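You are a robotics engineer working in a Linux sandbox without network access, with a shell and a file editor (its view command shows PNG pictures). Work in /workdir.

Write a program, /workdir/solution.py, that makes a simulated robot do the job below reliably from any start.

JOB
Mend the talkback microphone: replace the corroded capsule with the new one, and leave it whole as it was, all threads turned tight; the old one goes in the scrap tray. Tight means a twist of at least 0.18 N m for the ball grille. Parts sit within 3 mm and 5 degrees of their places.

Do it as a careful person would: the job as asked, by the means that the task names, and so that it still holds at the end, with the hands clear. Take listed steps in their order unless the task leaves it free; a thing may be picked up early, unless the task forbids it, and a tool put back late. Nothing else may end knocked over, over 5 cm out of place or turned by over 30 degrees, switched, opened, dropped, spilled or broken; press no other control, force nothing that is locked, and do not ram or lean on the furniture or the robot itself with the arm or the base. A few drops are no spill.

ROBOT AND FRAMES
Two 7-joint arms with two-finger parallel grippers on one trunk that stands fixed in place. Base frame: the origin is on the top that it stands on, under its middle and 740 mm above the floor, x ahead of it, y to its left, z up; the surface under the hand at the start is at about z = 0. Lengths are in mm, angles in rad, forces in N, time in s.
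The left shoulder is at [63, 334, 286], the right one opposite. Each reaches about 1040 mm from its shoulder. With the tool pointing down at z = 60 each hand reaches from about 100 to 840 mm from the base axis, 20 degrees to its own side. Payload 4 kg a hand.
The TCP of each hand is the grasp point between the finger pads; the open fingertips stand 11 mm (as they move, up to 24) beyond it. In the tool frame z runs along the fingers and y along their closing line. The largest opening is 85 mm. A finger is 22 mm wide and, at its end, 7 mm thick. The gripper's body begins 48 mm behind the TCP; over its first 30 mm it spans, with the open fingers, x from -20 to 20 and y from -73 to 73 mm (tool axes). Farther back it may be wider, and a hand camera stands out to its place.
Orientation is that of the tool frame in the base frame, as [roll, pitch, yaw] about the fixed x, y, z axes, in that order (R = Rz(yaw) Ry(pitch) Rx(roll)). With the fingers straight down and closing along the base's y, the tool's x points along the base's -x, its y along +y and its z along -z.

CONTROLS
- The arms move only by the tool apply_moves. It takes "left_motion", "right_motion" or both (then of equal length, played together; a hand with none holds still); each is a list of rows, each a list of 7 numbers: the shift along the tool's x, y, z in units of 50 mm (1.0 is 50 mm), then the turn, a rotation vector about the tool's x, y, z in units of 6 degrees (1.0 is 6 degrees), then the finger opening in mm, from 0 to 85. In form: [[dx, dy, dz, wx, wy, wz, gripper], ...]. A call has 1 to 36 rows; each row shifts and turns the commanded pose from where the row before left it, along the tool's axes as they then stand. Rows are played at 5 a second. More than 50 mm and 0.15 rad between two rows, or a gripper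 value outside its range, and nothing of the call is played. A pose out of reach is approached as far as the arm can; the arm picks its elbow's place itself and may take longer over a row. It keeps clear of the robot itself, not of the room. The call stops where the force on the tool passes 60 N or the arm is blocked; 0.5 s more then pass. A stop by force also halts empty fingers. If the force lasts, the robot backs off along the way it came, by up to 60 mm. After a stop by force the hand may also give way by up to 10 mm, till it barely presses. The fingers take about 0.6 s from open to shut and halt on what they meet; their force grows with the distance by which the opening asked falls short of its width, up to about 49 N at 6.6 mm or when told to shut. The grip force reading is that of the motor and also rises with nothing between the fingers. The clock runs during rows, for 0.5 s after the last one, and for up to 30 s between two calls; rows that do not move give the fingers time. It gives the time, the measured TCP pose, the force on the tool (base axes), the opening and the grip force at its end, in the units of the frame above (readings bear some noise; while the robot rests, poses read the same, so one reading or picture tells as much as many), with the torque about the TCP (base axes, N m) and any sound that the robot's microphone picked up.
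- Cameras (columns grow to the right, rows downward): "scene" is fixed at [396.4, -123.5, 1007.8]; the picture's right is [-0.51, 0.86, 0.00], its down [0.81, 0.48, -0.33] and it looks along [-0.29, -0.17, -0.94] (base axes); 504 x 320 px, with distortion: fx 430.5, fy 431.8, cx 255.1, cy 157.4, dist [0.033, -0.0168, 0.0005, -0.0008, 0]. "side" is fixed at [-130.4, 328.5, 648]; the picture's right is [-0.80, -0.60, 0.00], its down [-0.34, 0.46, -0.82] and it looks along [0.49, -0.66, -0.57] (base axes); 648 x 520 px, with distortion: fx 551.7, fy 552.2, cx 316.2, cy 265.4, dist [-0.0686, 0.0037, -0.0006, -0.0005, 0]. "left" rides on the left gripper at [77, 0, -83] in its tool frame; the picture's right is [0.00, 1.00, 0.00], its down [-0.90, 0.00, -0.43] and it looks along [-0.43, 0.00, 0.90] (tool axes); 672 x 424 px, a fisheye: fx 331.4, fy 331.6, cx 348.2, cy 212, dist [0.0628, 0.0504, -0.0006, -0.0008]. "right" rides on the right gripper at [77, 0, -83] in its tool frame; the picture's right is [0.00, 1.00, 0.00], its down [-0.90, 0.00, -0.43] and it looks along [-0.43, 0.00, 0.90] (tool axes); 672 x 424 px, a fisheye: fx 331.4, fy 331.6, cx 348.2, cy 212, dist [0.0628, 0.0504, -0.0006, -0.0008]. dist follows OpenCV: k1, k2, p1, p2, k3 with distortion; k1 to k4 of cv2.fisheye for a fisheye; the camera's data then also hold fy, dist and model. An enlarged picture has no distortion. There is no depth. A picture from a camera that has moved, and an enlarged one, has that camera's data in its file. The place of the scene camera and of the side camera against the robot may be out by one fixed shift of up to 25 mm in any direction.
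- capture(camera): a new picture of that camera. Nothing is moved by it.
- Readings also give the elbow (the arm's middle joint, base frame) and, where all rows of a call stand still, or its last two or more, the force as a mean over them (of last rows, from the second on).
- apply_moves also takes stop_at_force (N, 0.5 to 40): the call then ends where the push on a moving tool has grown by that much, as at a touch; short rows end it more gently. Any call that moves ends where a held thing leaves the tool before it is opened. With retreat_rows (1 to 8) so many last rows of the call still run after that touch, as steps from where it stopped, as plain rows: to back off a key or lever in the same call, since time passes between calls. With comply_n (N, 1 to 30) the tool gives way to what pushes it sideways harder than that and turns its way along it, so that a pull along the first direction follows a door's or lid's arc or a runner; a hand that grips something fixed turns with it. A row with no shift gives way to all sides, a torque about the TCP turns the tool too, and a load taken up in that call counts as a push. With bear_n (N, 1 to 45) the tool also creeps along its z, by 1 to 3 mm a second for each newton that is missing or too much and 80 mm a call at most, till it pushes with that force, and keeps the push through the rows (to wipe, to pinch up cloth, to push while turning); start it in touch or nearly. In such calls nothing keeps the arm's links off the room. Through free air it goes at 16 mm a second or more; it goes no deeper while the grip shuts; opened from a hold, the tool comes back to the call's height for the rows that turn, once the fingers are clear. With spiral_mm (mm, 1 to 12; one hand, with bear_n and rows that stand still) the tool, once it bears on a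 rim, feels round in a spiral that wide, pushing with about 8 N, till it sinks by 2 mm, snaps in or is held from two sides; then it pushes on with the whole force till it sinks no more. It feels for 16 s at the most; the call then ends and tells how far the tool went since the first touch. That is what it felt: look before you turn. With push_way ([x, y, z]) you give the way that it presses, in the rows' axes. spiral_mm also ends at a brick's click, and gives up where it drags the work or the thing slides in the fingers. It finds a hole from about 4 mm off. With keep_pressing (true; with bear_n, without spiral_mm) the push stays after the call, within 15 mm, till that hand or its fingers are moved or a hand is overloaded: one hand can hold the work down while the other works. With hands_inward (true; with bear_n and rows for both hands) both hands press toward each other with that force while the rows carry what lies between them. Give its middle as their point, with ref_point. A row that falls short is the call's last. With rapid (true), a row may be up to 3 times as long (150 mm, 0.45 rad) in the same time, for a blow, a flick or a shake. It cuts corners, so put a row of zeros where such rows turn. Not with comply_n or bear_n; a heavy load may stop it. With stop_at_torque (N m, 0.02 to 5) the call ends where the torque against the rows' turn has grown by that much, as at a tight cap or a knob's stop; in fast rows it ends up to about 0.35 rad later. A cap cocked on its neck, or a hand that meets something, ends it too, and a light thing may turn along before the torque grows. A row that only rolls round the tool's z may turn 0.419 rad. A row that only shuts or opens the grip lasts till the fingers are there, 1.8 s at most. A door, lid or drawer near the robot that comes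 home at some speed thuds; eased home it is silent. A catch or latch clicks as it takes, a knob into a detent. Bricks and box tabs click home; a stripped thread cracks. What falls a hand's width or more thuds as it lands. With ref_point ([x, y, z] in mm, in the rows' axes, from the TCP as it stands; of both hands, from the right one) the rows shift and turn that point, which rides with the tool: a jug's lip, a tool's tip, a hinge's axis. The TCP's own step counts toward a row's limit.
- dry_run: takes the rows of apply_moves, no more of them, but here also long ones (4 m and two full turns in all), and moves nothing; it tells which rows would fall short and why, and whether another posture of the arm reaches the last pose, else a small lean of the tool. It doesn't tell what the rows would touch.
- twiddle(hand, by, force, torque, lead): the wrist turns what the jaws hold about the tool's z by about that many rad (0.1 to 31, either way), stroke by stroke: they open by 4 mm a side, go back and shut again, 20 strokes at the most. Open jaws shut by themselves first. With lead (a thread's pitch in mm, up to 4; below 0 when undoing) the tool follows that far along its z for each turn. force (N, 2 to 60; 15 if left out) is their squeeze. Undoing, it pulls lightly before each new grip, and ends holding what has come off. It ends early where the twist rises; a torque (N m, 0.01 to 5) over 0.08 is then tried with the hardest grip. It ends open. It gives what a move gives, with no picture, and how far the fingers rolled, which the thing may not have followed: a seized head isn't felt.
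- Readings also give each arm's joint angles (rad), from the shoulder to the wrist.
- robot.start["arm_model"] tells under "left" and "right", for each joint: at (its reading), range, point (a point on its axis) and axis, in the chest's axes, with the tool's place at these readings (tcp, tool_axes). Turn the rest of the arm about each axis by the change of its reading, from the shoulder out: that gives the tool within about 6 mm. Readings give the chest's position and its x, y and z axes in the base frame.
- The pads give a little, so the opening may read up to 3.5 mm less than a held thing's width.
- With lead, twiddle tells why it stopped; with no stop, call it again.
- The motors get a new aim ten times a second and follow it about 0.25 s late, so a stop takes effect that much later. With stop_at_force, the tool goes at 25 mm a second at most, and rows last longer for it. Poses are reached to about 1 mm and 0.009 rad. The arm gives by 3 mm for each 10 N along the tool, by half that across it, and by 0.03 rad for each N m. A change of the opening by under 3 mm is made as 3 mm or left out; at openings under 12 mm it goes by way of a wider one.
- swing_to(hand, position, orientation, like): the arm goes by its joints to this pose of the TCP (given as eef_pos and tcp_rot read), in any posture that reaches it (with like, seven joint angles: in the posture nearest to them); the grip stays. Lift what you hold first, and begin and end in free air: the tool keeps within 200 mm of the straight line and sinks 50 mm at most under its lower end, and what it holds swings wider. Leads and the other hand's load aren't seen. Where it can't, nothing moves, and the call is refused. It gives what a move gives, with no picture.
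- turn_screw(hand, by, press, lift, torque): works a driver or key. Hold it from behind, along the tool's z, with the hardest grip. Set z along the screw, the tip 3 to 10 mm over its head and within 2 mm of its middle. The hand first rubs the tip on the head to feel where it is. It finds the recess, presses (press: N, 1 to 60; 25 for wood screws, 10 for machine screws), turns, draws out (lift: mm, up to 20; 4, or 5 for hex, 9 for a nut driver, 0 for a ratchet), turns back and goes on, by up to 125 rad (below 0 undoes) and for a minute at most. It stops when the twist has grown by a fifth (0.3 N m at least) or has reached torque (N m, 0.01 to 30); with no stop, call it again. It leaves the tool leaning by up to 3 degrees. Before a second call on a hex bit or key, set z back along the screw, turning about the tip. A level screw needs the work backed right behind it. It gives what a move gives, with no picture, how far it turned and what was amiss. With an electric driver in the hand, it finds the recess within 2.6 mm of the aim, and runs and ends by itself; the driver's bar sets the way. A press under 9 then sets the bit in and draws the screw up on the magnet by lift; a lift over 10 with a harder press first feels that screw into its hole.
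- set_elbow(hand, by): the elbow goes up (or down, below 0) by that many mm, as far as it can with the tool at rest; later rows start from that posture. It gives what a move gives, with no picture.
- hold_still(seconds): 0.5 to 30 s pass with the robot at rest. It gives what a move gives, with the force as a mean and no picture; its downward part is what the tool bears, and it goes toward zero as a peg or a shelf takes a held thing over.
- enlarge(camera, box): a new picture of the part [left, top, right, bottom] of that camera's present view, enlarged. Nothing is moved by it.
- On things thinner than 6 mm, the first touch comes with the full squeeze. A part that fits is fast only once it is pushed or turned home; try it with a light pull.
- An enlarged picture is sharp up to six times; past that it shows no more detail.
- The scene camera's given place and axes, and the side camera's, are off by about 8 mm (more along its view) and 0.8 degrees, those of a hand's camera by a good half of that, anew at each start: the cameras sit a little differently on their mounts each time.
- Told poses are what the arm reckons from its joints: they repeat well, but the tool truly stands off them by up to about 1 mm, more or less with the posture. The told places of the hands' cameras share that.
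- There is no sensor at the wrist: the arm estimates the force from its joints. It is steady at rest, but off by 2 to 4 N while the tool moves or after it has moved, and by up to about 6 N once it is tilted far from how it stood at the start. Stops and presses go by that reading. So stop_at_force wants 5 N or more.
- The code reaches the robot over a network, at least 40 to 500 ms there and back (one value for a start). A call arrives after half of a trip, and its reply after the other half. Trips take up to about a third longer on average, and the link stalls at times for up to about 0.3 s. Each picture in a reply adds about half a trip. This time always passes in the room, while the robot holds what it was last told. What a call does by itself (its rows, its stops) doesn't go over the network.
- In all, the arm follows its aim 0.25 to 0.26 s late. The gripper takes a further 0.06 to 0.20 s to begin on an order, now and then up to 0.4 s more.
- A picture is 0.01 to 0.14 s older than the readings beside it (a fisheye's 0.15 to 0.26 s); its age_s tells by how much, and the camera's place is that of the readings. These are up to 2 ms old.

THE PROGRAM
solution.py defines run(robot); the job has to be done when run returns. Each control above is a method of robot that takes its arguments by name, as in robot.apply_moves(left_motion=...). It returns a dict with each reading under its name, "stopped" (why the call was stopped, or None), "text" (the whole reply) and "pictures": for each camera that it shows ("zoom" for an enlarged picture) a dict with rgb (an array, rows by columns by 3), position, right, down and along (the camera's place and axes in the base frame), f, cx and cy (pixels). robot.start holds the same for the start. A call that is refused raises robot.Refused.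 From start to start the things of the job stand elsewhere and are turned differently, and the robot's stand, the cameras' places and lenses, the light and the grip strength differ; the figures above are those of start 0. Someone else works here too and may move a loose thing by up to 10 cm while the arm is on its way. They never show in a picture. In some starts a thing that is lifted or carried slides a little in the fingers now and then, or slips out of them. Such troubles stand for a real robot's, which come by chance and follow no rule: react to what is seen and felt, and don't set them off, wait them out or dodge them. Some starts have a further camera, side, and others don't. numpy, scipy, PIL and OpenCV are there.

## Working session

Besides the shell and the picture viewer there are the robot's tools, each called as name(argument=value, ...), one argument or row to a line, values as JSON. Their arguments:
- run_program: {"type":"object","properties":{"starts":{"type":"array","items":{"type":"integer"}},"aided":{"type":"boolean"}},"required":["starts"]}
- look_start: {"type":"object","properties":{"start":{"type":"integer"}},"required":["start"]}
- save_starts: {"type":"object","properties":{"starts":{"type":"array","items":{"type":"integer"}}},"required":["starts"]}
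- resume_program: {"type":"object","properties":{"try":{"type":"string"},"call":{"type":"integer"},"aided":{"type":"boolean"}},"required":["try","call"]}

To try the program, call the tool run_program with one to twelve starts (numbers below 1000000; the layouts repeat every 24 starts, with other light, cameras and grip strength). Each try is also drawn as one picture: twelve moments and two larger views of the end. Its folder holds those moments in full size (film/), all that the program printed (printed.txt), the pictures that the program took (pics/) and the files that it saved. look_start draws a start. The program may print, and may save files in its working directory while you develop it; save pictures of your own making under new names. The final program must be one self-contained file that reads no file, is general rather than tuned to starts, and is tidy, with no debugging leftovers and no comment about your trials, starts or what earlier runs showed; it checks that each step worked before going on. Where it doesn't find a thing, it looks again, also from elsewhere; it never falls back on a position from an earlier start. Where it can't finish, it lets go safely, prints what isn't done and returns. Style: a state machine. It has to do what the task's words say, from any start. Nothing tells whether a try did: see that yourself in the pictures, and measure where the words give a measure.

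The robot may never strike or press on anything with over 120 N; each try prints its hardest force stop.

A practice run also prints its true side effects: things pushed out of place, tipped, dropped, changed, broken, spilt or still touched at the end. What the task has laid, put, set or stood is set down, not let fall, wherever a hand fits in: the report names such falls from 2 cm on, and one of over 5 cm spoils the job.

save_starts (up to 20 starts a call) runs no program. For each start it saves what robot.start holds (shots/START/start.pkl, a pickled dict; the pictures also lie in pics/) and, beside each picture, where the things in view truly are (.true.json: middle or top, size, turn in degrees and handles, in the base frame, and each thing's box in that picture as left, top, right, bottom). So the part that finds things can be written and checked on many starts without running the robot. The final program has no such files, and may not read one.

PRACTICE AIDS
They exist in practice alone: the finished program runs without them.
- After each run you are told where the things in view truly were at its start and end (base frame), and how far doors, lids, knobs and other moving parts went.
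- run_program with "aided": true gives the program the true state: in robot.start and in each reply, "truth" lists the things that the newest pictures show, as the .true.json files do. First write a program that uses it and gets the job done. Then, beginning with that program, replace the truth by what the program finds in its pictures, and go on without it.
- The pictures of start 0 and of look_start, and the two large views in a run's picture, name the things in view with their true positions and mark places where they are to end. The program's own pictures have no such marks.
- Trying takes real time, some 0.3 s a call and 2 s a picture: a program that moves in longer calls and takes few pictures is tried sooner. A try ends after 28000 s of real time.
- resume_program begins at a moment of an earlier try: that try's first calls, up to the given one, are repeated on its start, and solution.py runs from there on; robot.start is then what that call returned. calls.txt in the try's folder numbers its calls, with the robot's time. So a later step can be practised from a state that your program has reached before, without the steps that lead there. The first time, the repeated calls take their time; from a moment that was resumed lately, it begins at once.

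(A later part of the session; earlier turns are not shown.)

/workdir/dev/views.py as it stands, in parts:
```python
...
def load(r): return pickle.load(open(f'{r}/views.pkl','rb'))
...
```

```bash
cd /workdir && cat src/30_arm.py && cat dev/aided_job.py
```

```text
@dataclass
class Approach:
    """A way to a pose: the posture to swing to, from which the tool goes straight."""
    score: float
    arm: "Arm"
    index: int
    posture: np.ndarray
    start: np.ndarray
    pos: np.ndarray
    rot: np.ndarray


class Arm:
    """One arm: its readings, its straight moves and its planned swings."""

    def __init__(self, robot, name, readings):
        self.robot, self.name, self.readings = robot, name, readings
        self.kin = Kinematics(robot.start["arm_model"][name], np.array(readings["chest position"]))
        self.opening = min(self.width, 85.0)
        self.load = NO_LOAD
        self.other = None
        self.rng = np.random.default_rng(0)

    def read(self, key):
        return np.array(self.readings[f"{self.name}_{key}"], float)

    @property
    def pos(self):
        return self.read("eef_pos")

    @property
    def rot(self):
        return Rotation.from_euler("xyz", self.read("tcp_rot")).as_matrix()

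    @property
    def posture(self):
        return self.read("joint angles")

    @property
    def width(self):
        return float(self.read("gripper_width"))

    def call(self, control, **arguments):
        reply = getattr(self.robot, control)(**arguments)
        self.readings.update(reply)
        return reply

    def play(self, rows, **guards):
        rows = [[*map(float, row), float(self.opening)] for row in rows]
        for first in range(0, len(rows), 36):
            reply = self.call("apply_moves", **{f"{self.name}_motion": rows[first:first + 36]},
                              **guards)
            if reply["stopped"]:
                break
        return reply

    def glide(self, pos, rot=None, step=30.0, **guards):
        """Go straight to a pose, by so many mm a row."""
        now = self.rot
        shift = pos - self.pos
        twist = np.zeros(3) if rot is None else Rotation.from_matrix(now.T @ rot).as_rotvec()
        count = max(1, math.ceil(np.linalg.norm(shift) / step),
                    math.ceil(np.linalg.norm(twist) / 0.12))
        axes = now @ Rotation.from_rotvec(np.outer(range(count), twist / count)).as_matrix()
        return self.play([np.append(shift @ a / 50, twist / math.radians(6)) / count for a in axes],
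                         **guards)

    def roll(self, joint):
        """Roll the hand about its own axis, to about this angle from the middle of its range."""
        angle = joint - self.posture[6] * np.sign(self.kin.axes[6, 2])
        count = max(1, math.ceil(abs(angle) / 0.3))
        self.play([[0, 0, 0, 0, 0, angle / count / math.radians(6)]] * count)

    def screw(self, angle, step=0.3):
        """Turn about the tool's axis, following the thread; give the twist against the turn."""
        count = math.ceil(abs(angle) / step)
        row = np.array([0, 0, THREAD_PITCH / math.tau / 50, 0, 0, 1 / math.radians(6)])
        self.play([row * angle / count] * count)
        return self.read("torque")[2] * np.sign(angle)

    def lift(self, by, step=20.0):
        return self.glide(self.pos + by * UP, step=step)

    def touch_down(self, reach, force=6.0, step=1.5):
        """Sink slowly until something is felt; tell whether it was."""
        return bool(self.glide(self.pos - reach * UP, step=step, stop_at_force=force)["stopped"])

    def grip(self, opening):
        self.opening = opening
        self.play(np.zeros((2, 6)))
        return self.width

    def weigh(self):
        self.play(np.zeros((3, 6)))
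        return self.read("mean force")

    def hand(self, opening=None):
        return np.concatenate([hand_balls(self.width if opening is None else opening), self.load])

    def gaps(self, postures, hand, obstacles):
        """How far each posture stays from the obstacles, the trunk and both arms."""
        middles, radii = self.kin.balls(postures, hand)
        theirs, sizes = self.other.kin.balls(self.other.posture[None], self.other.hand())
        fixed = [*TRUNK, self.other.kin.column, beads(theirs[0, sizes > 12], sizes[sizes > 12])]
        points = self.kin.forward(postures)[0]
        own = [self.kin.column, rod(points[:, 1:2], points[:, 3:4], 50)]
        return np.minimum(clearance(middles, radii, [*obstacles, *fixed]),
                          clearance(middles[:, 9:], radii[9:], own))

    def approaches(self, start, pos, rot, obstacles, hand, cost=0.0, floor=0.0):
        """Rank the ways of going straight from the starts to the poses, the best first."""
        start, pos = np.broadcast_arrays(start, pos + np.zeros((len(rot), 3)))
        stations = [pos + (start - pos) * share for share in (0, 0.15, 0.4, 0.7, 1)]
        room = np.min([clearance(place_balls(hand, p, rot), hand[:, 3], obstacles)
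                       for p in stations], axis=0)
        low = clearance(place_balls(hand, pos, rot), hand[:, 3], [bench_top])
        cost = cost + 12 / (2 + np.clip(room, 0, 30))
        fit = np.flatnonzero((room > 0) & (low > floor))
        fit = fit[np.argsort(cost[fit])[:400]]
        index, q, swivel = self.kin.postures(pos[fit], rot[fit])
        index = fit[index]
        score = cost[index] + 0.5 * swivel ** 2 + 0.15 * np.abs(q - self.posture).sum(1)
        best = np.argsort(score + 0.3 / self.kin.slack(q))[:1500]
        index, q, score = index[best], q[best], score[best]
        slack, gap = np.full(len(q), 0.5), np.full(len(q), 40.0)
        for station in stations[::2] if len(q) else []:
            q, reached = self.kin.follow(q, station[index], rot[index])
            slack = np.minimum(slack, self.kin.slack(q) * reached)
            gap = np.minimum(gap, self.gaps(q, hand[hand[:, 2] < -65], [*obstacles, bench_top]))
        good = np.flatnonzero((slack > 0.06) & (gap > 8))
        score = score[good] + 0.15 / slack[good] + 15 / gap[good]
        return [Approach(s, self, index[k], q[k], start[index[k]], pos[index[k]], rot[index[k]])
                for s, k in sorted(zip(score, good))[:40]]

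    def travel(self, goal, obstacles):
        """Swing to a posture along a free path; tell whether it got there."""
        hand, obstacles = self.hand(), [*obstacles, bench_top]
        ends = np.array([self.posture, goal])
        end_gaps = self.gaps(ends, hand, obstacles)
        if end_gaps[1] < 0:
            return False

        def free(postures):
            away = np.abs(postures[:, None] - ends).max(-1)
            needed = np.minimum((end_gaps - 3 + 60 * away).min(1), 25)
            return self.gaps(postures, hand, obstacles) > needed

        path = find_path(*ends, free, self.kin.low + 0.05, self.kin.high - 0.05, self.rng)
        for a, b in zip(path or [], (path or [])[1:]):
            stops = np.linspace(a, b, 1 + math.ceil(np.abs(a - b).max() / 1.2))[1:]
            for q, pos, rot in zip(stops, *self.kin.forward(stops)[2:]):
                try:
                    reply = self.call("swing_to", hand=self.name, position=pos.tolist(), like=q.tolist(),
                                      orientation=Rotation.from_matrix(rot).as_euler("xyz").tolist())
                except self.robot.Refused:
                    return False
                if reply["stopped"]:
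                    raise Trouble(f"the {self.name} arm was stopped on its way: {reply['stopped']}")
        return path is not None


# ---------------------------------------------------------------- aided job (development only)
X_AXIS, Y_AXIS = np.eye(3)[:2]
YAWS = np.radians(np.arange(-180, 180, 15))
GRIP_AT = 10.0   # from the face to the middle of the grip
np.set_printoptions(precision=2, suppress=True, linewidth=220)


def downward(yaws=YAWS):
    return turn(UP, yaws) @ DOWN


def leaning(angles, yaws=YAWS[::2]):
    table = [(a, d) for a in np.radians(angles) for d in (YAWS[::3] if a else [0])]
    rot = np.concatenate([turn(heading(d), a) @ downward(yaws) for a, d in table])
    return rot, np.repeat(np.array(table)[:, 0], len(yaws))


def project(pic, P):
    v = np.array(P, float) - pic['position']; x, y, z = v @ pic['right'], v @ pic['down'], v @ pic['along']
    k = pic.get('dist')
    if pic.get('model') == 'fisheye':
        r = math.hypot(x, y) + 1e-9; th = math.atan2(r, z); td = th * (1 + k[0] * th**2 + k[1] * th**4 + k[2] * th**6 + k[3] * th**8); a, b = x / r * td, y / r * td
    else:
        a, b = x / z, y / z
    return np.array([pic['f'] * a + pic['cx'], pic.get('fy', pic['f']) * b + pic['cy']])


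def side_grasps(face, axis, pitches, rolls, sides):
    level = np.column_stack([-axis, np.cross(UP, axis), -UP])
    table = [(p, r, s) for p in np.radians(pitches) for r in np.radians(rolls) for s in sides]
    rot = np.array([turn(axis, r) @ turn(level[:, 1], -p) @ level @ turn(UP, math.pi * s) for p, r, s in table])
    corners = np.array([(x, y, finger_reach(23)) for x in (-11, 11) for y in (-24, 24)])
    height = 1.5 - (corners @ rot[:, 2].T).min(0)
    middle = face + GRIP_AT * axis
    pos = middle + rot[:, :, 2] * ((height - middle[2]) / rot[:, 2, 2])[:, None]
    return pos, rot, np.array(table)


class Job:
    def __init__(self, robot):
        self.robot = robot
        self.readings = dict(robot.start)
        self.arms = [Arm(robot, name, self.readings) for name in HANDS]
        self.arms[0].other, self.arms[1].other = self.arms[::-1]
        self.T = {}; self.plugs = {}
        self.note(robot.start)
        self.parked = set()
        self.top = 184; self.grille = None; self.capsule = None
        self.lens = {}
        for a in self.arms:
            p = robot.start['pictures'][a.name]
            self.lens[a.name] = (p, a.pos, a.rot)
        self.log = []

    def say(self, *a):
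        print('%6.1f' % self.readings['time_s'], *a, flush=True)

    def show(self, arm, tag, r=None):
        extra = r and (r['stopped'], r.get('heard'))
        self.say(tag, arm.name, 'p', arm.pos, 'F', arm.read('ft_force'), 'w', arm.width, 'q', arm.posture, extra or '')

    def note(self, r):
        for t in r.get('truth') or []:
            if t['name'].endswith('plug'):
                self.plugs[(round(t['centre'][0] / 20), round(t['centre'][1] / 20))] = t
            else:
                old = self.T.get(t['name'])
                if old and 'centre' in t and np.abs(np.subtract(old['centre'], t['centre'])).max() > 0.9:
                    if t['name'] not in ('',): self.say('   moved', t['name'], old['centre'], '->', t['centre'], t.get('yaw'), t.get('tilt'))
                self.T[t['name']] = t

    def snap(self, arm, tag, point=None, size=None):
        if point is None:
            r = arm.call('capture', camera=arm.name); p = r['pictures'].get(arm.name)
        else:
            p0, pos, rot = self.lens[arm.name]; M = arm.rot @ rot.T
            now = dict(p0, position=arm.pos + M @ (p0['position'] - pos), right=M @ p0['right'], down=M @ p0['down'], along=M @ p0['along'])
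            uv = project(now, point); k = max(28, size / 2 * now['f'] / np.linalg.norm(point - now['position']))
            box = [int(b) for b in (max(0, uv[0] - k), max(0, uv[1] - k), min(672, uv[0] + k), min(424, uv[1] + k))]
            if box[2] - box[0] < 10 or box[3] - box[1] < 10: return
            r = arm.call('enlarge', camera=arm.name, box=box); p = r['pictures'].get('zoom')
        self.note(r)
        if p is not None:
            import pickle
            self.log.append(dict(tag=tag, hand=arm.name, pic=p, pos=arm.pos, rot=arm.rot, width=arm.width, truth=r.get('truth'), all=dict(self.T), time=self.readings['time_s']))
            pickle.dump(self.log, open('views.pkl', 'wb'))

    def now(self, name):
        for t in self.readings.get('truth') or []:
            if t['name'] == name: return t['centre'], t['yaw'], t['tilt']

    def check(self, arm, name, tag):
        self.snap(arm, tag)
        t = self.T[name]; self.say('IN HAND', name, tag, arm.rot.T @ (np.array(t['centre']) - arm.pos), t['yaw'], t['tilt'], 'w', arm.width, self.readings.pop('heard', ''))
        if arm.width < 15:
            arm.call('hold_still', seconds=3); arm.grip(85); arm.lift(330 - arm.pos[2]); self.snap(arm, 'lost wide'); self.note(self.robot.capture(camera='scene'))
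            self.snap(arm, 'lost', self.at(name), 130); self.say('LOST', self.T[name]); raise Trouble('lost')

    def at(self, name):
        return np.array(self.T[name]['centre'])

    @property
    def mic(self):
        return at_height(self.at('talkback microphone'), 0)

    def obstacles(self, top=True, capsule=True, grille=True, tray=True):
        T = self.T; L = T['microphone leaflet']; yaw = math.radians(L['yaw'] + 90)
        out = [leaflet_and_beyond(at_height(L['centre'], 0) - 75 * heading(yaw), yaw),
               pillar(self.mic, 62, 13), pillar(self.mic, 21, 128), pillar(self.mic, 15, 136)]
        if top and self.top > 136: out.append(pillar(self.mic, 28 if self.top > 170 else 13, self.top))
        if tray and 'scrap tray' in T: out.append(block(self.at('scrap tray'), math.radians(T['scrap tray']['yaw']), (136, 106, 27)))
        if 'capsule board' in T: out.append(block(self.at('capsule board'), math.radians(T['capsule board']['yaw']), (116, 96, 16)))
        for t in self.plugs.values():
            out.append(block(np.array(t['centre']), math.radians(t['yaw']), (81, 20, 16)))
            out.append(block(np.array(t['centre']) + [0, np.sign(t['centre'][1] - self.mic[1]) * 110, 0], 0, (20, 200, 8)))
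        if capsule and self.capsule is not None: out.append(pillar(self.capsule, 22, 25))
        if grille and self.grille is not None: out.append(pillar(self.grille, 30, 58))
        return out

    def park(self, arm):
        if arm.name in self.parked: return
        side = np.sign(arm.kin.shoulder[1])
        goal = np.array([130, 680 * side, 430.])
        for way in arm.approaches(goal, goal, downward(), self.obstacles(), arm.hand())[:5]:
            if arm.travel(way.posture, self.obstacles()):
                self.parked.add(arm.name); self.show(arm, 'parked'); return
        raise Trouble('cannot park')

    def rank(self, arms, start, pos, rot, obstacles, opening=None, cost=0.0, floor=0.0):
        ways = []
        for arm in arms:
            saved = dict(self.readings)
            if arm.other.name not in self.parked:
                self.readings[f'{arm.other.name}_joint angles'] = [0, 0, 0, 0, 0, 0, 0]
            ways += arm.approaches(start, pos, rot, obstacles, arm.hand(opening), cost + 1.5 * (arm.name in self.parked), floor)
            self.readings.update(saved)
        return sorted(ways, key=lambda w: w.score)

    def go(self, ways, tag):
        for way in ways[:6]:
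            self.park(way.arm.other)
            self.parked.discard(way.arm.name)
            if way.arm.travel(way.posture, self.obstacles()):
                self.show(way.arm, f'{tag} score {way.score:.2f} index {way.index}')
                return way
            self.say('travel failed', tag)
        raise Trouble(f'no way: {tag}')

    def run(self):
        for arm in self.arms:
            if arm.pos[2] < 350: arm.lift(350 - arm.pos[2], 40)
        rough = [lambda p: p[..., 2] - 200, lambda p: np.maximum(280 - p[..., 0], p[..., 2] - 300), lambda p: np.maximum(610 - p[..., 0], p[..., 2] - 600)]
        for arm in sorted(self.arms, key=lambda a: -abs(a.pos[1])):
            side = np.sign(arm.kin.shoulder[1]); goal = np.array([210, 200 * side, 430.])
            ways = arm.approaches(goal, goal, DOWN[None], rough, arm.hand())
            ok = any(arm.travel(w.posture, rough) for w in ways[:4])
            self.show(arm, f'survey {ok}')
        for arm in self.arms: self.snap(arm, 'survey')
        self.note(self.robot.capture(camera='scene'))
        self.capsule = self.at('new capsule')
        # calibration views and grille off
        way = self.go(self.rank(self.arms, self.mic + 270 * UP, self.mic + 163 * UP, downward(), self.obstacles(top=False), 85), 'over mic')
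        arm = way.arm
        self.calibrate(arm)
        arm.glide(self.mic + 215 * UP); self.snap(arm, 'grille near', self.mic + 150 * UP, 100)
        self.show(arm, 'down', arm.glide(self.mic + 163 * UP, step=8, stop_at_force=10))
        self.snap(arm, 'grille between', self.mic + 158 * UP, 90)
        for i in range(7):
            arm.roll(2.6); arm.grip(0)
            if i == 0:
                t0 = arm.read('torque')[2]; arm.play([[0, 0, 1 / 50, 0, 0, 0]] * 4); f = arm.read('ft_force')
                self.say('break', f, np.array([arm.screw(-0.1) + t0 for k in range(8)]), self.now('ball grille'), self.now('talkback microphone')); arm.play([[0, 0, -1 / 50, 0, 0, 0]] * 4)
            arm.screw(-4.4 if i == 0 else -5.2)
            z = arm.pos[2]; arm.play([[0, 0, -1 / 50, 0, 0, 0]] * 5); self.say('undo', arm.pos, arm.width, arm.read('ft_force'), self.now('ball grille'), self.now('talkback microphone'))
            if arm.pos[2] - z > 2.5: break
            arm.play([[0, 0, 1 / 50, 0, 0, 0]] * 5); arm.grip(66)
        self.show(arm, 'lift', arm.lift(55, 8)); self.say('weigh', arm.weigh())
        self.top = 162
        self.check(arm, 'ball grille', 'grille held')
        self.say(self.T['ball grille'], self.T['talkback microphone'])
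        arm.load = np.array([[0, 0, 5, 30.]])
        grid = np.array([(x, y, 0.) for x in range(120, 340, 20) for y in range(-600, 620, 20)])
        room = np.min([o(grid + UP) for o in self.obstacles() + TRUNK + [a.kin.column for a in self.arms]], 0)
        cost = 100 / np.clip(room, 1, 70) + np.linalg.norm(grid - self.mic, axis=1) / 300 + 3 * (np.linalg.norm(grid - self.capsule, axis=1) < 220)
        best = np.argsort(cost)[:40]
        rot = np.tile(downward(YAWS[::3]), (40, 1, 1)); pos = np.repeat(grid[best], 8, 0) + 36 * UP
        way = self.go(self.rank([arm], pos + 90 * UP, pos, rot, self.obstacles(), None, np.repeat(cost[best], 8), -5), 'grille spot')
        self.check(arm, 'ball grille', 'grille held 2')
        arm.glide(way.pos + 10 * UP, step=20, stop_at_force=15); self.say('touch', arm.touch_down(18)); self.show(arm, 'set')
        arm.grip(85); arm.load = NO_LOAD; arm.lift(110, 30)
        self.snap(arm, 'grille parked', at_height(way.pos, 30), 130); self.say(self.T['ball grille'])
        self.grille = self.at('ball grille')
        # old capsule
        way = self.go(self.rank([arm], self.mic + 250 * UP, self.mic + 163 * UP, downward(), self.obstacles(top=False), 50), 'over old')
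        self.snap(arm, 'old', self.mic + 140 * UP, 80); self.snap(arm, 'old wide')
        old = [n for n in self.T if 'capsule' in n and n not in ('new capsule', 'capsule board')][0]; self.say(self.T[old])
        arm.opening = 50
        arm.glide(self.mic + 195 * UP); self.show(arm, 'down', arm.glide(self.mic + 163 * UP, step=8, stop_at_force=10))
        self.say('grip', arm.grip(0)); f0 = arm.weigh(); peak = 0
        for i in range(14):
            r = arm.play([[0, 0, -1 / 50, 0, 0, 0], [0] * 6, [0] * 6]); f = arm.read('mean force') - f0
            peak = max(peak, -f[2])
            if r.get('heard'): break
        self.say('PULL peak', peak, r.get('heard'))
        if not r.get('heard'):
            self.snap(arm, 'stuck'); self.say(self.T['talkback microphone'], self.T[old])
            arm.glide(self.mic + 163 * UP, step=1); arm.grip(50); arm.lift(60); return
        arm.lift(40, 10); self.top = 136; arm.lift(50); self.snap(arm, 'socket', self.mic + 136 * UP, 70)
        arm.load = np.array([[0, 0, 12, 13.], [0, 0, 25, 9]])
        self.snap(arm, 'old held', arm.pos - 12 * UP, 70); self.say(self.T[old], self.T['talkback microphone'])
        tray = at_height(self.at('scrap tray'), 4 + 34)
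        rot, lean = leaning((0, 12, 24)); pos = tray - 34 * UP - 28 * rot[:, :, 2] + 6 * UP
        way = self.go(self.rank([arm], pos + 130 * UP, pos, rot, self.obstacles(tray=False), 45, 6 * lean, floor=-5), 'over tray')
        self.check(arm, old, 'tray'); tray = at_height(self.at('scrap tray'), 4 + 34) - tray + way.pos
        arm.glide(tray + 10 * UP, step=20, stop_at_force=15); self.say('touch', arm.touch_down(18)); self.show(arm, 'set')
        arm.grip(45); arm.load = NO_LOAD; arm.lift(150, 30); arm.grip(85)
        self.snap(arm, 'in tray'); self.say(self.T[old])
        # new capsule
        for attempt in range(4):
            self.capsule = self.at('new capsule')
            way = self.go(self.rank(self.arms, at_height(self.capsule, 260), at_height(self.capsule, 260), downward(), self.obstacles(), 85), 'look at new')
            self.snap(way.arm, 'new wide'); self.snap(way.arm, 'new', self.at('new capsule'), 90)
            t = self.T['new capsule']; axis = heading(math.radians(t['yaw'])); self.capsule = self.at('new capsule')
            face = at_height(self.capsule, 11.5) - 16.5 * axis
            ways = self.direct(self.arms, face, axis)
            direct = bool(ways) and ways[0].score < 7
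            self.say('direct', [round(w.score, 1) for w in ways[:3]])
            if not direct:
                pos, rot, table = side_grasps(face, axis, range(-40, 41, 10), (-10, 0, 10), (0, 1))
                ways = self.rank(self.arms, pos - 70 * rot[:, :, 2], pos, rot, self.obstacles(capsule=False), 40, table[:, 0] ** 2 + 4 * abs(table[:, 1]))
            way = self.go(ways, 'over new'); arm = way.arm
            arm.grip(40)
            self.snap(arm, 'new near', self.capsule, 90)
            if np.linalg.norm(self.at('new capsule') - self.capsule) > 2: arm.lift(60); continue
            self.show(arm, 'down', arm.glide(way.pos, way.rot, step=5, stop_at_force=10))
            self.snap(arm, 'new between', self.capsule, 70)
            self.note(self.robot.capture(camera=arm.name))
            if np.linalg.norm(self.at('new capsule') - self.capsule) > 2: arm.glide(way.start + 40 * UP); self.snap(arm, 'moved'); continue
            self.say('grip', arm.grip(0)); self.show(arm, 'gripped')
            held_face, held_axis = arm.rot.T @ (face - arm.pos), arm.rot.T @ axis
            self.capsule = None
            arm.glide(way.start + 20 * UP, step=15)
            arm.load = np.array([[*(held_face + k * held_axis), r] for k, r in ((7, 13), (19, 13), (28, 8))])
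            self.snap(arm, 'new held', arm.pos + arm.rot @ (held_face + 8 * held_axis), 60); self.say(self.T['new capsule'], held_face, held_axis)
            if direct: break
            room = np.min([o(grid + UP) for o in self.obstacles() + TRUNK + [a.kin.column for a in self.arms]], 0)
            cost = 200 / np.clip(room, 1, 90) + np.linalg.norm(grid - face, axis=1) / 300
            best = np.argsort(cost)[:60]
            base = Rotation.align_vectors([X_AXIS, UP], [held_axis, way.rot.T @ UP], [1e3, 1])[0].as_matrix()
            yaws = np.tile(YAWS[::2], 60); rot = turn(UP, yaws) @ base
            spots = np.repeat(grid[best], 12, 0) + 11.5 * UP
            pos = spots - rot @ (held_face + 16.5 * held_axis)
            ways = self.rank([arm], pos + 70 * UP, pos, rot, self.obstacles(), 40, np.repeat(cost[best], 12), -3)
            seen = set(); good = []
            for w in ways:
                if w.index in seen: continue
                seen.add(w.index); a = heading(yaws[w.index]); load, arm.load = arm.load, NO_LOAD
                d = self.direct([arm], spots[w.index] - 16.5 * a, a); arm.load = load
                if d and d[0].score < 5: good.append(w); break
            way = self.go(good, 'relay')
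            arm.glide(way.pos + 8 * UP, step=20, stop_at_force=15); self.say('touch', arm.touch_down(14)); self.show(arm, 'set')
            arm.grip(40); arm.load = NO_LOAD; arm.lift(70); arm.grip(85)
            self.snap(arm, 'relaid'); self.say(self.T['new capsule'])
        way = self.go(self.inserts(arm, held_face, held_axis), 'over socket')
        self.check(arm, 'new capsule', 'insert wide')
        self.snap(arm, 'insert face', arm.pos + arm.rot @ (held_face + 8 * held_axis), 60)
        self.snap(arm, 'insert socket', self.mic + 136 * UP, 70)
        self.say(self.T['new capsule'], self.T['talkback microphone'])
        err = at_height(self.mic - self.at('new capsule'), 0); self.say('err', err)
        drop = self.T['new capsule']['foot_top_z'][0] - 136
        arm.glide(arm.pos + err - (drop - 5) * UP, step=5)
        self.snap(arm, 'insert near', self.mic + 150 * UP, 70); self.say(self.T['new capsule'])
        z = arm.pos[2]; self.say('touch', arm.touch_down(16, 7, 1.0)); self.show(arm, f'inserted {z - arm.pos[2]:.1f}')
        self.snap(arm, 'inserted', self.mic + 150 * UP, 70); self.say(self.T['new capsule'])
        arm.grip(45); arm.load = NO_LOAD; self.top = 164
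        arm.glide(arm.pos - 60 * arm.rot[:, 2] + 10 * UP, step=10)
        self.snap(arm, 'released', self.mic + 150 * UP, 70); self.say(self.T['new capsule'])
        arm.lift(50); arm.grip(85)
        way = self.go(self.rank(self.arms, self.mic + 250 * UP, self.mic + 163 * UP, downward(), self.obstacles(top=False), 50), 'over seat'); arm = way.arm
        self.snap(arm, 'seat', self.mic + 140 * UP, 80)
        arm.grip(0); arm.glide(self.mic + 196 * UP); self.say('touch', arm.touch_down(16, 6, 1.0)); self.show(arm, 'on top'); f0 = arm.weigh()
        for i in range(30):
            r = arm.play([[0, 0, 1 / 50, 0, 0, 0], [0] * 6, [0] * 6]); f = arm.read('mean force')
            if r.get('heard') or f[2] > 50: break
        self.say('PRESS', f, arm.pos[2], r.get('heard')); arm.lift(70); arm.grip(85); self.snap(arm, 'seated', self.mic + 140 * UP, 80); self.say(self.T['new capsule'])
        # grille back
        for attempt in range(3):
            spot = self.grille = at_height(self.at('ball grille'), 0)
            way = self.go(self.rank(self.arms, spot + 150 * UP, spot + 35 * UP, downward(), self.obstacles(grille=False), 85), 'over grille'); arm = way.arm
            self.snap(arm, 'grille again', spot + 30 * UP, 130); self.snap(arm, 'grille wide')
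            if np.linalg.norm(at_height(self.at('ball grille'), 0) - spot) > 2: continue
            for z in (60, 30):
                arm.glide(way.pos + z * UP); self.say('sink', z, self.now('ball grille'))
            self.show(arm, 'down', arm.glide(way.pos, step=8, stop_at_force=10)); self.snap(arm, 'grille low')
            if np.linalg.norm(at_height(self.at('ball grille'), 0) - spot) < 2 and self.now('ball grille'): break
            arm.lift(200); self.snap(arm, 'moved')
        self.say('grip', arm.grip(0))
        self.grille = None; arm.lift(90); arm.load = np.array([[0, 0, 5, 30.]]); self.check(arm, 'ball grille', 'grille held 3')
        way = self.go(self.rank([arm], self.mic + 225 * UP, self.mic + 166 * UP, downward(), self.obstacles(top=False)[:2]), 'grille over mic')
        self.check(arm, 'ball grille', 'closing'); self.snap(arm, 'closing zoom', arm.pos - 20 * UP, 90); self.say(self.T['ball grille'], self.T['talkback microphone'])
        arm.roll(-2.6); arm.glide(self.mic + 174 * UP, step=5, stop_at_force=10); self.say('touch', arm.touch_down(14, 6, 1.0)); self.show(arm, 'on thread')
        turned = 0; seen = []; tight = False
        for i in range(7):
            if i: arm.grip(66); arm.roll(-2.6); arm.grip(0)
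            arm.play([[0, 0, 1 / 50, 0, 0, 0]] * (3 if i else 1))
            left = 2.6 - arm.posture[6] * np.sign(arm.kin.axes[6, 2]); line = []
            while left > 0.1 and not tight:
                step = min(left, 1.0 if turned < 15 else 0.26); t = arm.screw(step); left -= step; turned += step; line.append(t)
                if len(seen) > 3 and t - np.median(seen) > 0.22:
                    probe = np.array([arm.screw(0.05) for k in range(4)]) - np.median(seen); left -= 0.2; turned += 0.2
                    self.say('probe', turned, t - np.median(seen), probe, self.now('ball grille'), self.now('talkback microphone')); tight = probe.mean() > 0.33
                else: seen.append(t)
            self.say('do', turned, np.array(line), arm.read('ft_force'), self.now('ball grille'), self.now('talkback microphone'), self.readings.pop('heard', ''))
            arm.play([[0, 0, -1 / 50, 0, 0, 0]] * 3)
            if tight: break
        arm.load = NO_LOAD; arm.grip(85); arm.lift(100); self.top = 184
        self.snap(arm, 'closed'); self.say(self.T['ball grille'], self.T['talkback microphone'])
        self.park(arm)

    def calibrate(self, arm):
        arm.roll(-2.2)
        self.snap(arm, 'cal', self.mic + 60 * UP, 190)
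        for a, z in ((1, 330), (2, 250)):
            arm.roll((0, -2.2, 0.0)[a] if False else (2.2, 0.0, 0.0)[a - 1]); arm.glide(self.mic + z * UP)
            self.show(arm, 'cal'); self.snap(arm, 'cal', self.mic + 60 * UP, 190)
        self.show(arm, 'cal end'); self.snap(arm, 'cal wide')

    def inserts(self, arm, face, axis):
        base = Rotation.align_vectors([-UP, Y_AXIS], [axis, Y_AXIS], [1e3, 1])[0].as_matrix()
        rot = turn(UP, YAWS) @ base
        pos = self.mic + 164 * UP - rot @ face
        load, arm.load = arm.load, NO_LOAD
        ways = self.rank([arm], pos + 45 * UP, pos, rot, self.obstacles(top=False)[:3] + self.obstacles(top=False)[4:], 45)
        arm.load = load
        return ways

    def direct(self, arms, face, axis):
        pos, rot, table = side_grasps(face, axis, (0, 10, 20, 30), (-8, 0, 8), (0,))
        ways = []
        for arm in arms:
            extra = np.zeros(len(pos))
            for k in range(1, len(pos), 3):
                found = self.inserts(arm, rot[k].T @ (face - pos[k]), rot[k].T @ axis)
                extra[k - 1:k + 2] = 0.3 * found[0].score if found else 100
            ways += self.rank([arm], pos - 70 * rot[:, :, 2], pos, rot, self.obstacles(capsule=False), 40, extra + 4 * abs(table[:, 1]) + (table[:, 0] - 0.3) ** 2)
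        return sorted(ways, key=lambda w: w.score)


def run(robot):
    try:
        Job(robot).run()
    except Trouble as e:
        print('TROUBLE', e)
```

```bash
cd /workdir && cat dev/views.py dev/mock.py mont.py dev/mk_aided.sh dev/pr.sh; python3 - <<'E'
import pickle,glob
for r in sorted(glob.glob('runs/01[47]*/views.pkl')):
    v=pickle.load(open(r,'rb')); print(r,[ (x['tag']) for x in v])
E
cat shots/0/pics/000_scene.true.json | head -c 3500; ls shots/0/pics
```

```text
import pickle,sys,cv2,numpy as np
sys.path.insert(0,'/workdir'); from mont import mont
def load(r): return pickle.load(open(f'{r}/views.pkl','rb'))
if __name__=='__main__':
    V=load(sys.argv[1]); sel=sys.argv[2].split(',') if len(sys.argv)>2 and sys.argv[2] else None
    V=[(i,v) for i,v in enumerate(V) if sel is None or v['tag'] in sel or str(i) in sel]
    mont([np.ascontiguousarray(v['pic']['rgb'][...,::-1]) for i,v in V],'/workdir/v/views.png',int(sys.argv[3]) if len(sys.argv)>3 else 6,int(sys.argv[4]) if len(sys.argv)>4 else 320,[f"{i} {v['tag']}" for i,v in V])
"""Kinematic stand-in for the robot, to exercise the planning offline."""
import pickle,json,glob,sys,time,numpy as np,math
from scipy.spatial.transform import Rotation
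def load_truth(s):
    T={};P={}
    for k in (s,s+24,s-24):
        for f in glob.glob(f'/workdir/shots/{k}/pics/*.true.json'):
            for t in json.load(open(f))['things']:
                if t['name'].endswith('plug'): P[tuple(t['centre'])]=t
                else: T.setdefault(t['name'],t)
    g=T['ball grille']['centre']
    T.setdefault('talkback microphone',dict(name='talkback microphone',centre=[g[0],g[1],68],yaw=0,tilt=0))
    T.setdefault('scrap tray',dict(name='scrap tray',centre=[g[0]-30,g[1]-195,13],yaw=-90))
    c=T['new capsule']['centre']
    if 'capsule board' not in T:
        b=np.array([g[0]-20,g[1]+200,7.])
        if abs(c[0]-b[0])<72 and abs(c[1]-b[1])<82: b[0]=c[0]+(80 if c[0]<b[0] else -80)
        T['capsule board']=dict(name='capsule board',centre=list(b),yaw=-90)
    T['corroded capsule']=dict(name='corroded capsule',centre=[g[0],g[1],145.5])
    return T,list(P.values())
class Mock:
    class Refused(Exception): pass
    def __init__(s,start,S):
        s.start=pickle.load(open(f'/workdir/shots/{start}/start.pkl','rb')); s.T,s.P=load_truth(start); s.start['truth']=list(s.T.values())+s.P
        s.K={h:S.Kinematics(s.start['arm_model'][h],np.array(s.start['chest position'])) for h in S.HANDS}
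        s.q={h:np.array(s.start[h+'_joint angles']) for h in S.HANDS}; s.w={h:85. for h in S.HANDS}; s.t=0; s.held={}; s.swings=0
    def fk(s,h):
        _,_,p,R=s.K[h].forward(s.q[h][None]); return p[0],R[0]
    def reply(s,**k):
        r=dict(time_s=s.t,stopped=None,text='',pictures={})
        for h in s.q:
            p,R=s.fk(h)
            if h in s.held:
                n,c,a=s.held[h]; t=dict(s.T[n]); t['centre']=(p+R@c).round(1).tolist(); a=R@a; t['yaw']=math.degrees(math.atan2(a[1],a[0])); t['tilt']=0; t['foot_top_z']=[t['centre'][2]-16.5,0]; s.T[n]=t
            r.update({h+'_eef_pos':p,h+'_tcp_rot':Rotation.from_matrix(R).as_euler('xyz'),h+'_joint angles':s.q[h],h+'_gripper_width':s.w[h],h+'_ft_force':[0,0,0],h+'_mean force':[0,0,0],h+'_torque':[0,0,0]})
        r['truth']=list(s.T.values())+s.P; r.update(k); return r
    def take(s,h):
        p,R=s.fk(h)
        for n,w in (('ball grille',52.4),('new capsule',22.8),('corroded capsule',22.8)):
            t=s.T[n]
            if np.linalg.norm(t['centre']-p)<24:
                y=math.radians(t.get('yaw',0)); s.held[h]=(n,R.T@(t['centre']-p),R.T@[math.cos(y),math.sin(y),0]); s.w[h]=w; return
        s.w[h]=0
    def apply_moves(s,left_motion=None,right_motion=None,**k):
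        h='left' if left_motion else 'right'; rows=left_motion or right_motion; p,R=s.fk(h); K=s.K[h]
        for r in rows:
            p=p+R@np.array(r[:3])*50; R=R@Rotation.from_rotvec(np.radians(6)*np.array(r[3:6])).as_matrix()
            q,ok=K.follow(s.q[h][None],p[None],R[None]); s.q[h]=q[0]; s.t+=.2
            if not ok[0] or K.slack(q)[0]<0: print('   MOCK: falls short',h,p,q[0]); break
        g=rows[-1][6]
        if g<15:
            if h not in s.held: s.take(h)
        else: s.reply(); s.held.pop(h,None); s.w[h]=g
        s.t+=.8; return s.reply(heard='pop')
    def swing_to(s,hand,position,orientation,like):
        s.t+=1.3+np.abs(like-s.q[hand]).max()/.33; s.swings+=1; s.q[hand]=np.array(like); return s.reply()
    def twiddle(s,hand,**k):
        s.t+=40; s.take(hand); return s.reply(stopped='x')
    def capture(s,camera): return s.reply()
    def enlarge(s,camera,box): return s.reply()
if __name__=='__main__':
    sys.path.insert(0,'/workdir'); import solution as S
    for a in sys.argv[1:]:
        t=time.time(); m=Mock(int(a),S); print('=====',a); S.run(m); print('END',a,'sim',round(m.t),'cpu',round(time.time()-t,1),'swings',m.swings)
import sys,cv2,numpy as np
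def mont(files,out,cols=3,w=None,labels=None):
    ims=[cv2.imread(f) if isinstance(f,str) else f for f in files]
    w=w or max(i.shape[1] for i in ims)
    ims=[cv2.resize(i,(w,int(i.shape[0]*w/i.shape[1])),interpolation=cv2.INTER_AREA if i.shape[1]>w else cv2.INTER_CUBIC) for i in ims]
    h=max(i.shape[0] for i in ims)
    rows=(len(ims)+cols-1)//cols
    M=np.zeros((rows*h,cols*w,3),np.uint8)
    for k,i in enumerate(ims):
        lab=labels[k] if labels else (files[k][-32:] if isinstance(files[k],str) else str(k))
        cv2.putText(i,lab,(3,14),0,0.45,(0,0,0),3);cv2.putText(i,lab,(3,14),0,0.45,(0,255,255),1)
        M[k//cols*h:k//cols*h+i.shape[0],k%cols*w:k%cols*w+w]=i
    cv2.imwrite(out,M)
if __name__=='__main__':
    mont(sys.argv[4:],sys.argv[1],int(sys.argv[2]),int(sys.argv[3]) or None)
cd /workdir; cat src/10_head.py src/20_kin.py src/30_arm.py dev/aided_job.py > solution.py
R=${1:-$(ls -d /workdir/runs/* | tail -1)}; echo $R; cat $R/printed.txt | sed "s/ q \[[^]]*\]//; s/'size': \[[^]]*\], //g; s/'name': //g; s/(None, None)//; s/ None None//" | cut -c1-250
runs/014_start5/views.pkl ['survey', 'survey', 'cal', 'cal', 'cal', 'cal wide', 'grille near', 'grille held', 'grille held 2', 'grille parked', 'old', 'old wide', 'old held', 'tray', 'in tray', 'new wide', 'new', 'new near', 'new held', 'insert wide', 'insert face', 'insert socket', 'insert near', 'inserted', 'released', 'seat', 'seated', 'grille again', 'grille wide', 'closing', 'closed']
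runs/017_start13/views.pkl ['survey', 'survey', 'cal', 'cal', 'cal', 'cal wide', 'grille near', 'grille between', 'grille held', 'grille held 2', 'grille parked', 'old', 'old wide', 'stuck']
runs/017_start24/views.pkl ['survey', 'survey', 'cal', 'cal', 'cal', 'cal wide', 'grille near', 'grille between', 'grille held', 'grille held 2', 'grille parked', 'old', 'old wide', 'socket', 'old held', 'tray', 'in tray', 'new wide', 'new', 'new near', 'new between', 'moved', 'new wide', 'new', 'new near', 'new between', 'new held', 'relaid', 'new wide', 'new', 'new near', 'new between', 'new held', 'insert wide', 'insert face', 'insert socket', 'insert near', 'inserted', 'released', 'seat', 'seated', 'grille again', 'grille wide', 'grille low', 'grille held 3', 'closing', 'closing zoom', 'closed']
runs/017_start25/views.pkl ['survey', 'survey', 'cal', 'cal', 'cal', 'cal wide', 'grille near', 'grille between', 'grille held', 'grille held 2', 'grille parked', 'old', 'old wide', 'socket', 'old held', 'tray', 'in tray', 'new wide', 'new', 'new near', 'new between', 'new held', 'insert wide', 'insert face', 'insert socket', 'insert near', 'inserted', 'released', 'seat', 'seated', 'grille again', 'grille wide', 'grille low', 'grille held 3', 'closing', 'closing zoom', 'closed']
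runs/017_start26/views.pkl ['survey', 'survey', 'cal', 'cal', 'cal', 'cal wide', 'grille near', 'grille between', 'grille held', 'grille held 2', 'grille parked', 'old', 'old wide', 'socket', 'old held', 'tray', 'in tray', 'new wide', 'new', 'new near', 'new between', 'new held', 'relaid', 'new wide', 'new', 'new near', 'new between', 'new held', 'insert wide', 'insert face', 'insert socket', 'insert near', 'inserted', 'released', 'seat', 'seated', 'grille again', 'grille wide', 'grille low', 'moved']
runs/017_start28/views.pkl ['survey', 'survey', 'cal', 'cal', 'cal', 'cal wide', 'grille near', 'grille between', 'grille held', 'grille held 2', 'grille parked', 'old', 'old wide', 'socket', 'old held', 'tray', 'in tray', 'new wide', 'new', 'new near', 'new between', 'new held']
runs/017_start30/views.pkl ['survey', 'survey', 'cal', 'cal', 'cal', 'cal wide', 'grille near', 'grille between', 'grille held', 'grille held 2', 'grille parked', 'old', 'old wide', 'socket', 'old held', 'tray', 'in tray', 'new wide', 'new', 'new near', 'new between', 'new held', 'relaid', 'new wide', 'new', 'new near', 'new between', 'new held', 'relaid', 'new wide', 'new', 'new held', 'insert wide', 'lost wide']
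runs/017_start34/views.pkl ['survey', 'survey', 'cal', 'cal', 'cal', 'cal wide', 'grille near', 'grille between', 'grille held', 'grille held 2', 'grille parked', 'old', 'old wide', 'socket', 'old held', 'tray', 'in tray', 'new wide', 'new', 'new near', 'new between', 'new held', 'relaid', 'new wide', 'new', 'new near', 'new between', 'new held', 'insert wide', 'insert face', 'insert socket', 'insert near', 'inserted', 'released', 'seat', 'seated', 'grille again', 'grille wide', 'grille low', 'grille held 3', 'closing', 'closing zoom', 'closed']
runs/017_start35/views.pkl ['survey', 'survey', 'cal', 'cal', 'cal', 'cal wide', 'grille near', 'grille between', 'grille held', 'grille held 2', 'grille parked', 'old', 'old wide', 'socket', 'old held', 'tray', 'in tray', 'new wide', 'new', 'new near', 'new between', 'new held']
{"time_s": 0.0, "things": [{"name": "new capsule", "centre": [192.0, -8.0, 12.0], "size": [23.0, 23.0, 33.0], "yaw": -13.0, "tilt": 90, "foot_top_z": [0.0, 23.0], "box": [334, 252, 349, 269]}, {"name": "ball grille", "centre": [255.0, -250.0, 156.0], "size": [53.0, 53.0, 56.0], "yaw": -90.0, "tilt": 0, "foot_top_z": [128.0, 184.0], "box": [219, 206, 246, 233]}, {"name": "scrap", "top": [254.0, -442.0, 4.0], "size": [124.0, 94.0], "yaw": -102.0}, {"name": "fret press lever", "centre": [700.0, -160.0, 470.0], "handles": [[700.0, -160.0, 545.0]], "moves": "turns", "axis": [0.0, 1.0, 0.0], "pivot": [700.0, -160.0, 295.0], "now": -0.0, "shut_open": [0.0, 100.0]}, {"name": "middle fret", "centre": [565.0, -200.0, 146.0], "moves": "slides", "axis": [0.0, 0.0, -1.0], "now": 0.0, "shut_open": [0.0, 2.0]}, {"name": "fret press ram", "centre": [731.0, -200.0, 271.0], "moves": "slides", "axis": [0.0, 0.0, -1.0], "now": 0.0, "shut_open": [0.0, 25.0]}, {"name": "guitar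 neck", "centre": [565.0, -200.0, 133.0], "size": [440.0, 56.0, 25.0], "yaw": 90.0, "tilt": 0, "foot_top_z": [120.0, 145.0], "box": [68, 305, 111, 323]}, {"name": "microphone leaflet", "centre": [425.0, -352.0, 143.0], "size": [420.0, 145.0, 287.0], "yaw": -87.0, "tilt": 0, "foot_top_z": [0.0, 287.0], "box": [7, 206, 255, 323]}, {"name": "polishing cloth", "centre": [698.0, 197.0, 121.0], "corners": [[616.0, 88.0, 121.0], [811.0, 116.0, 121.0], [783.0, 313.0, 121.0], [588.0, 285.0, 121.0]], "top_z": 123.0, "own_corners": [[783.0, 313.0, 121.0], [588.0, 285.0, 121.0], [616.0, 88.0, 121.0], [811.0, 116.0, 121.0]], "lies_open": 1.0}, {"name": "maple block", "centre": [660.0, -540.0, 135.0], "size": [100.0, 160.0, 30.0], "yaw": 90.0, "tilt": 0, "foot_top_z": [120.0, 150.0], "box": [-6, 279, 41, 323]}, {"name": "green patch plug", "centre": [380.0, 135.0, 7.0], "size": [14.0, 14.0, 75.0], "yaw": -178.0, "tilt": 90, "foot_top_z": [0.0, 14.0]}, {"name": "scrap tray", "centre": [254.0, -442.0, 13.0], "size": [130.0, 100.0, 25.0], "yaw": -102.0, "tilt": 0, "foot_top_z": [0.0, 25.0], "box": [133, 160, 200, 224]}, {"name": "blue patch plug", "centre": [380.0, -635.0, 7.0], "size": [14.0, 14.0, 75.0], "yaw": 2.0, "tilt": 90, "foot_top_z": [0.0, 14.0], "box": [57, 189, 84, 205]}, {"name": "purple patch plug", "centre": [420.0, -635.0, 7.0], "size": [14.0, 14.0, 75.0], "yaw": 2.0, "tilt": 90, "foot_top_z": [0.0, 14.0]}, {"name": "capsule board", "centre": [283.0, -48.0, 7.0], "size": [110.0, 90.0, 14.0], "yaw": -78.0, "tilt": 0, "foot_top_z": [0.0, 14.0], "box": [277, 261, 335, 317]}, {"name": "green patch plug", "centre": [340.0, 135.0, 7.0], "size": [14.0, 14.0, 75.0], "yaw": -178.0, "tilt": 90, "foot_top_z": [0.0, 14.0]}]}000_left.json
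000_left.png
000_left.true.json
000_right.json
000_right.png
000_right.true.json
000_scene.json
000_scene.png
000_scene.true.json
000_side.json
000_side.png
000_side.true.json
```

View /workdir/start0/pics/000_side.png

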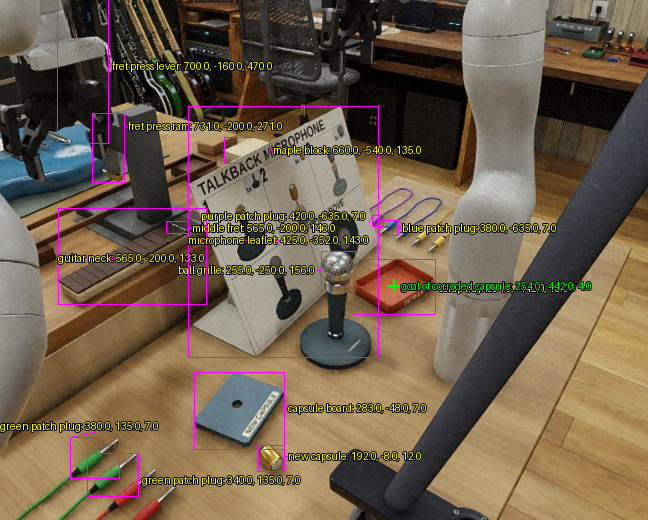

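```bash
cd /workdir && python3 dev/views.py runs/017_start25 "" 7 280
```

```text
(no output)
```

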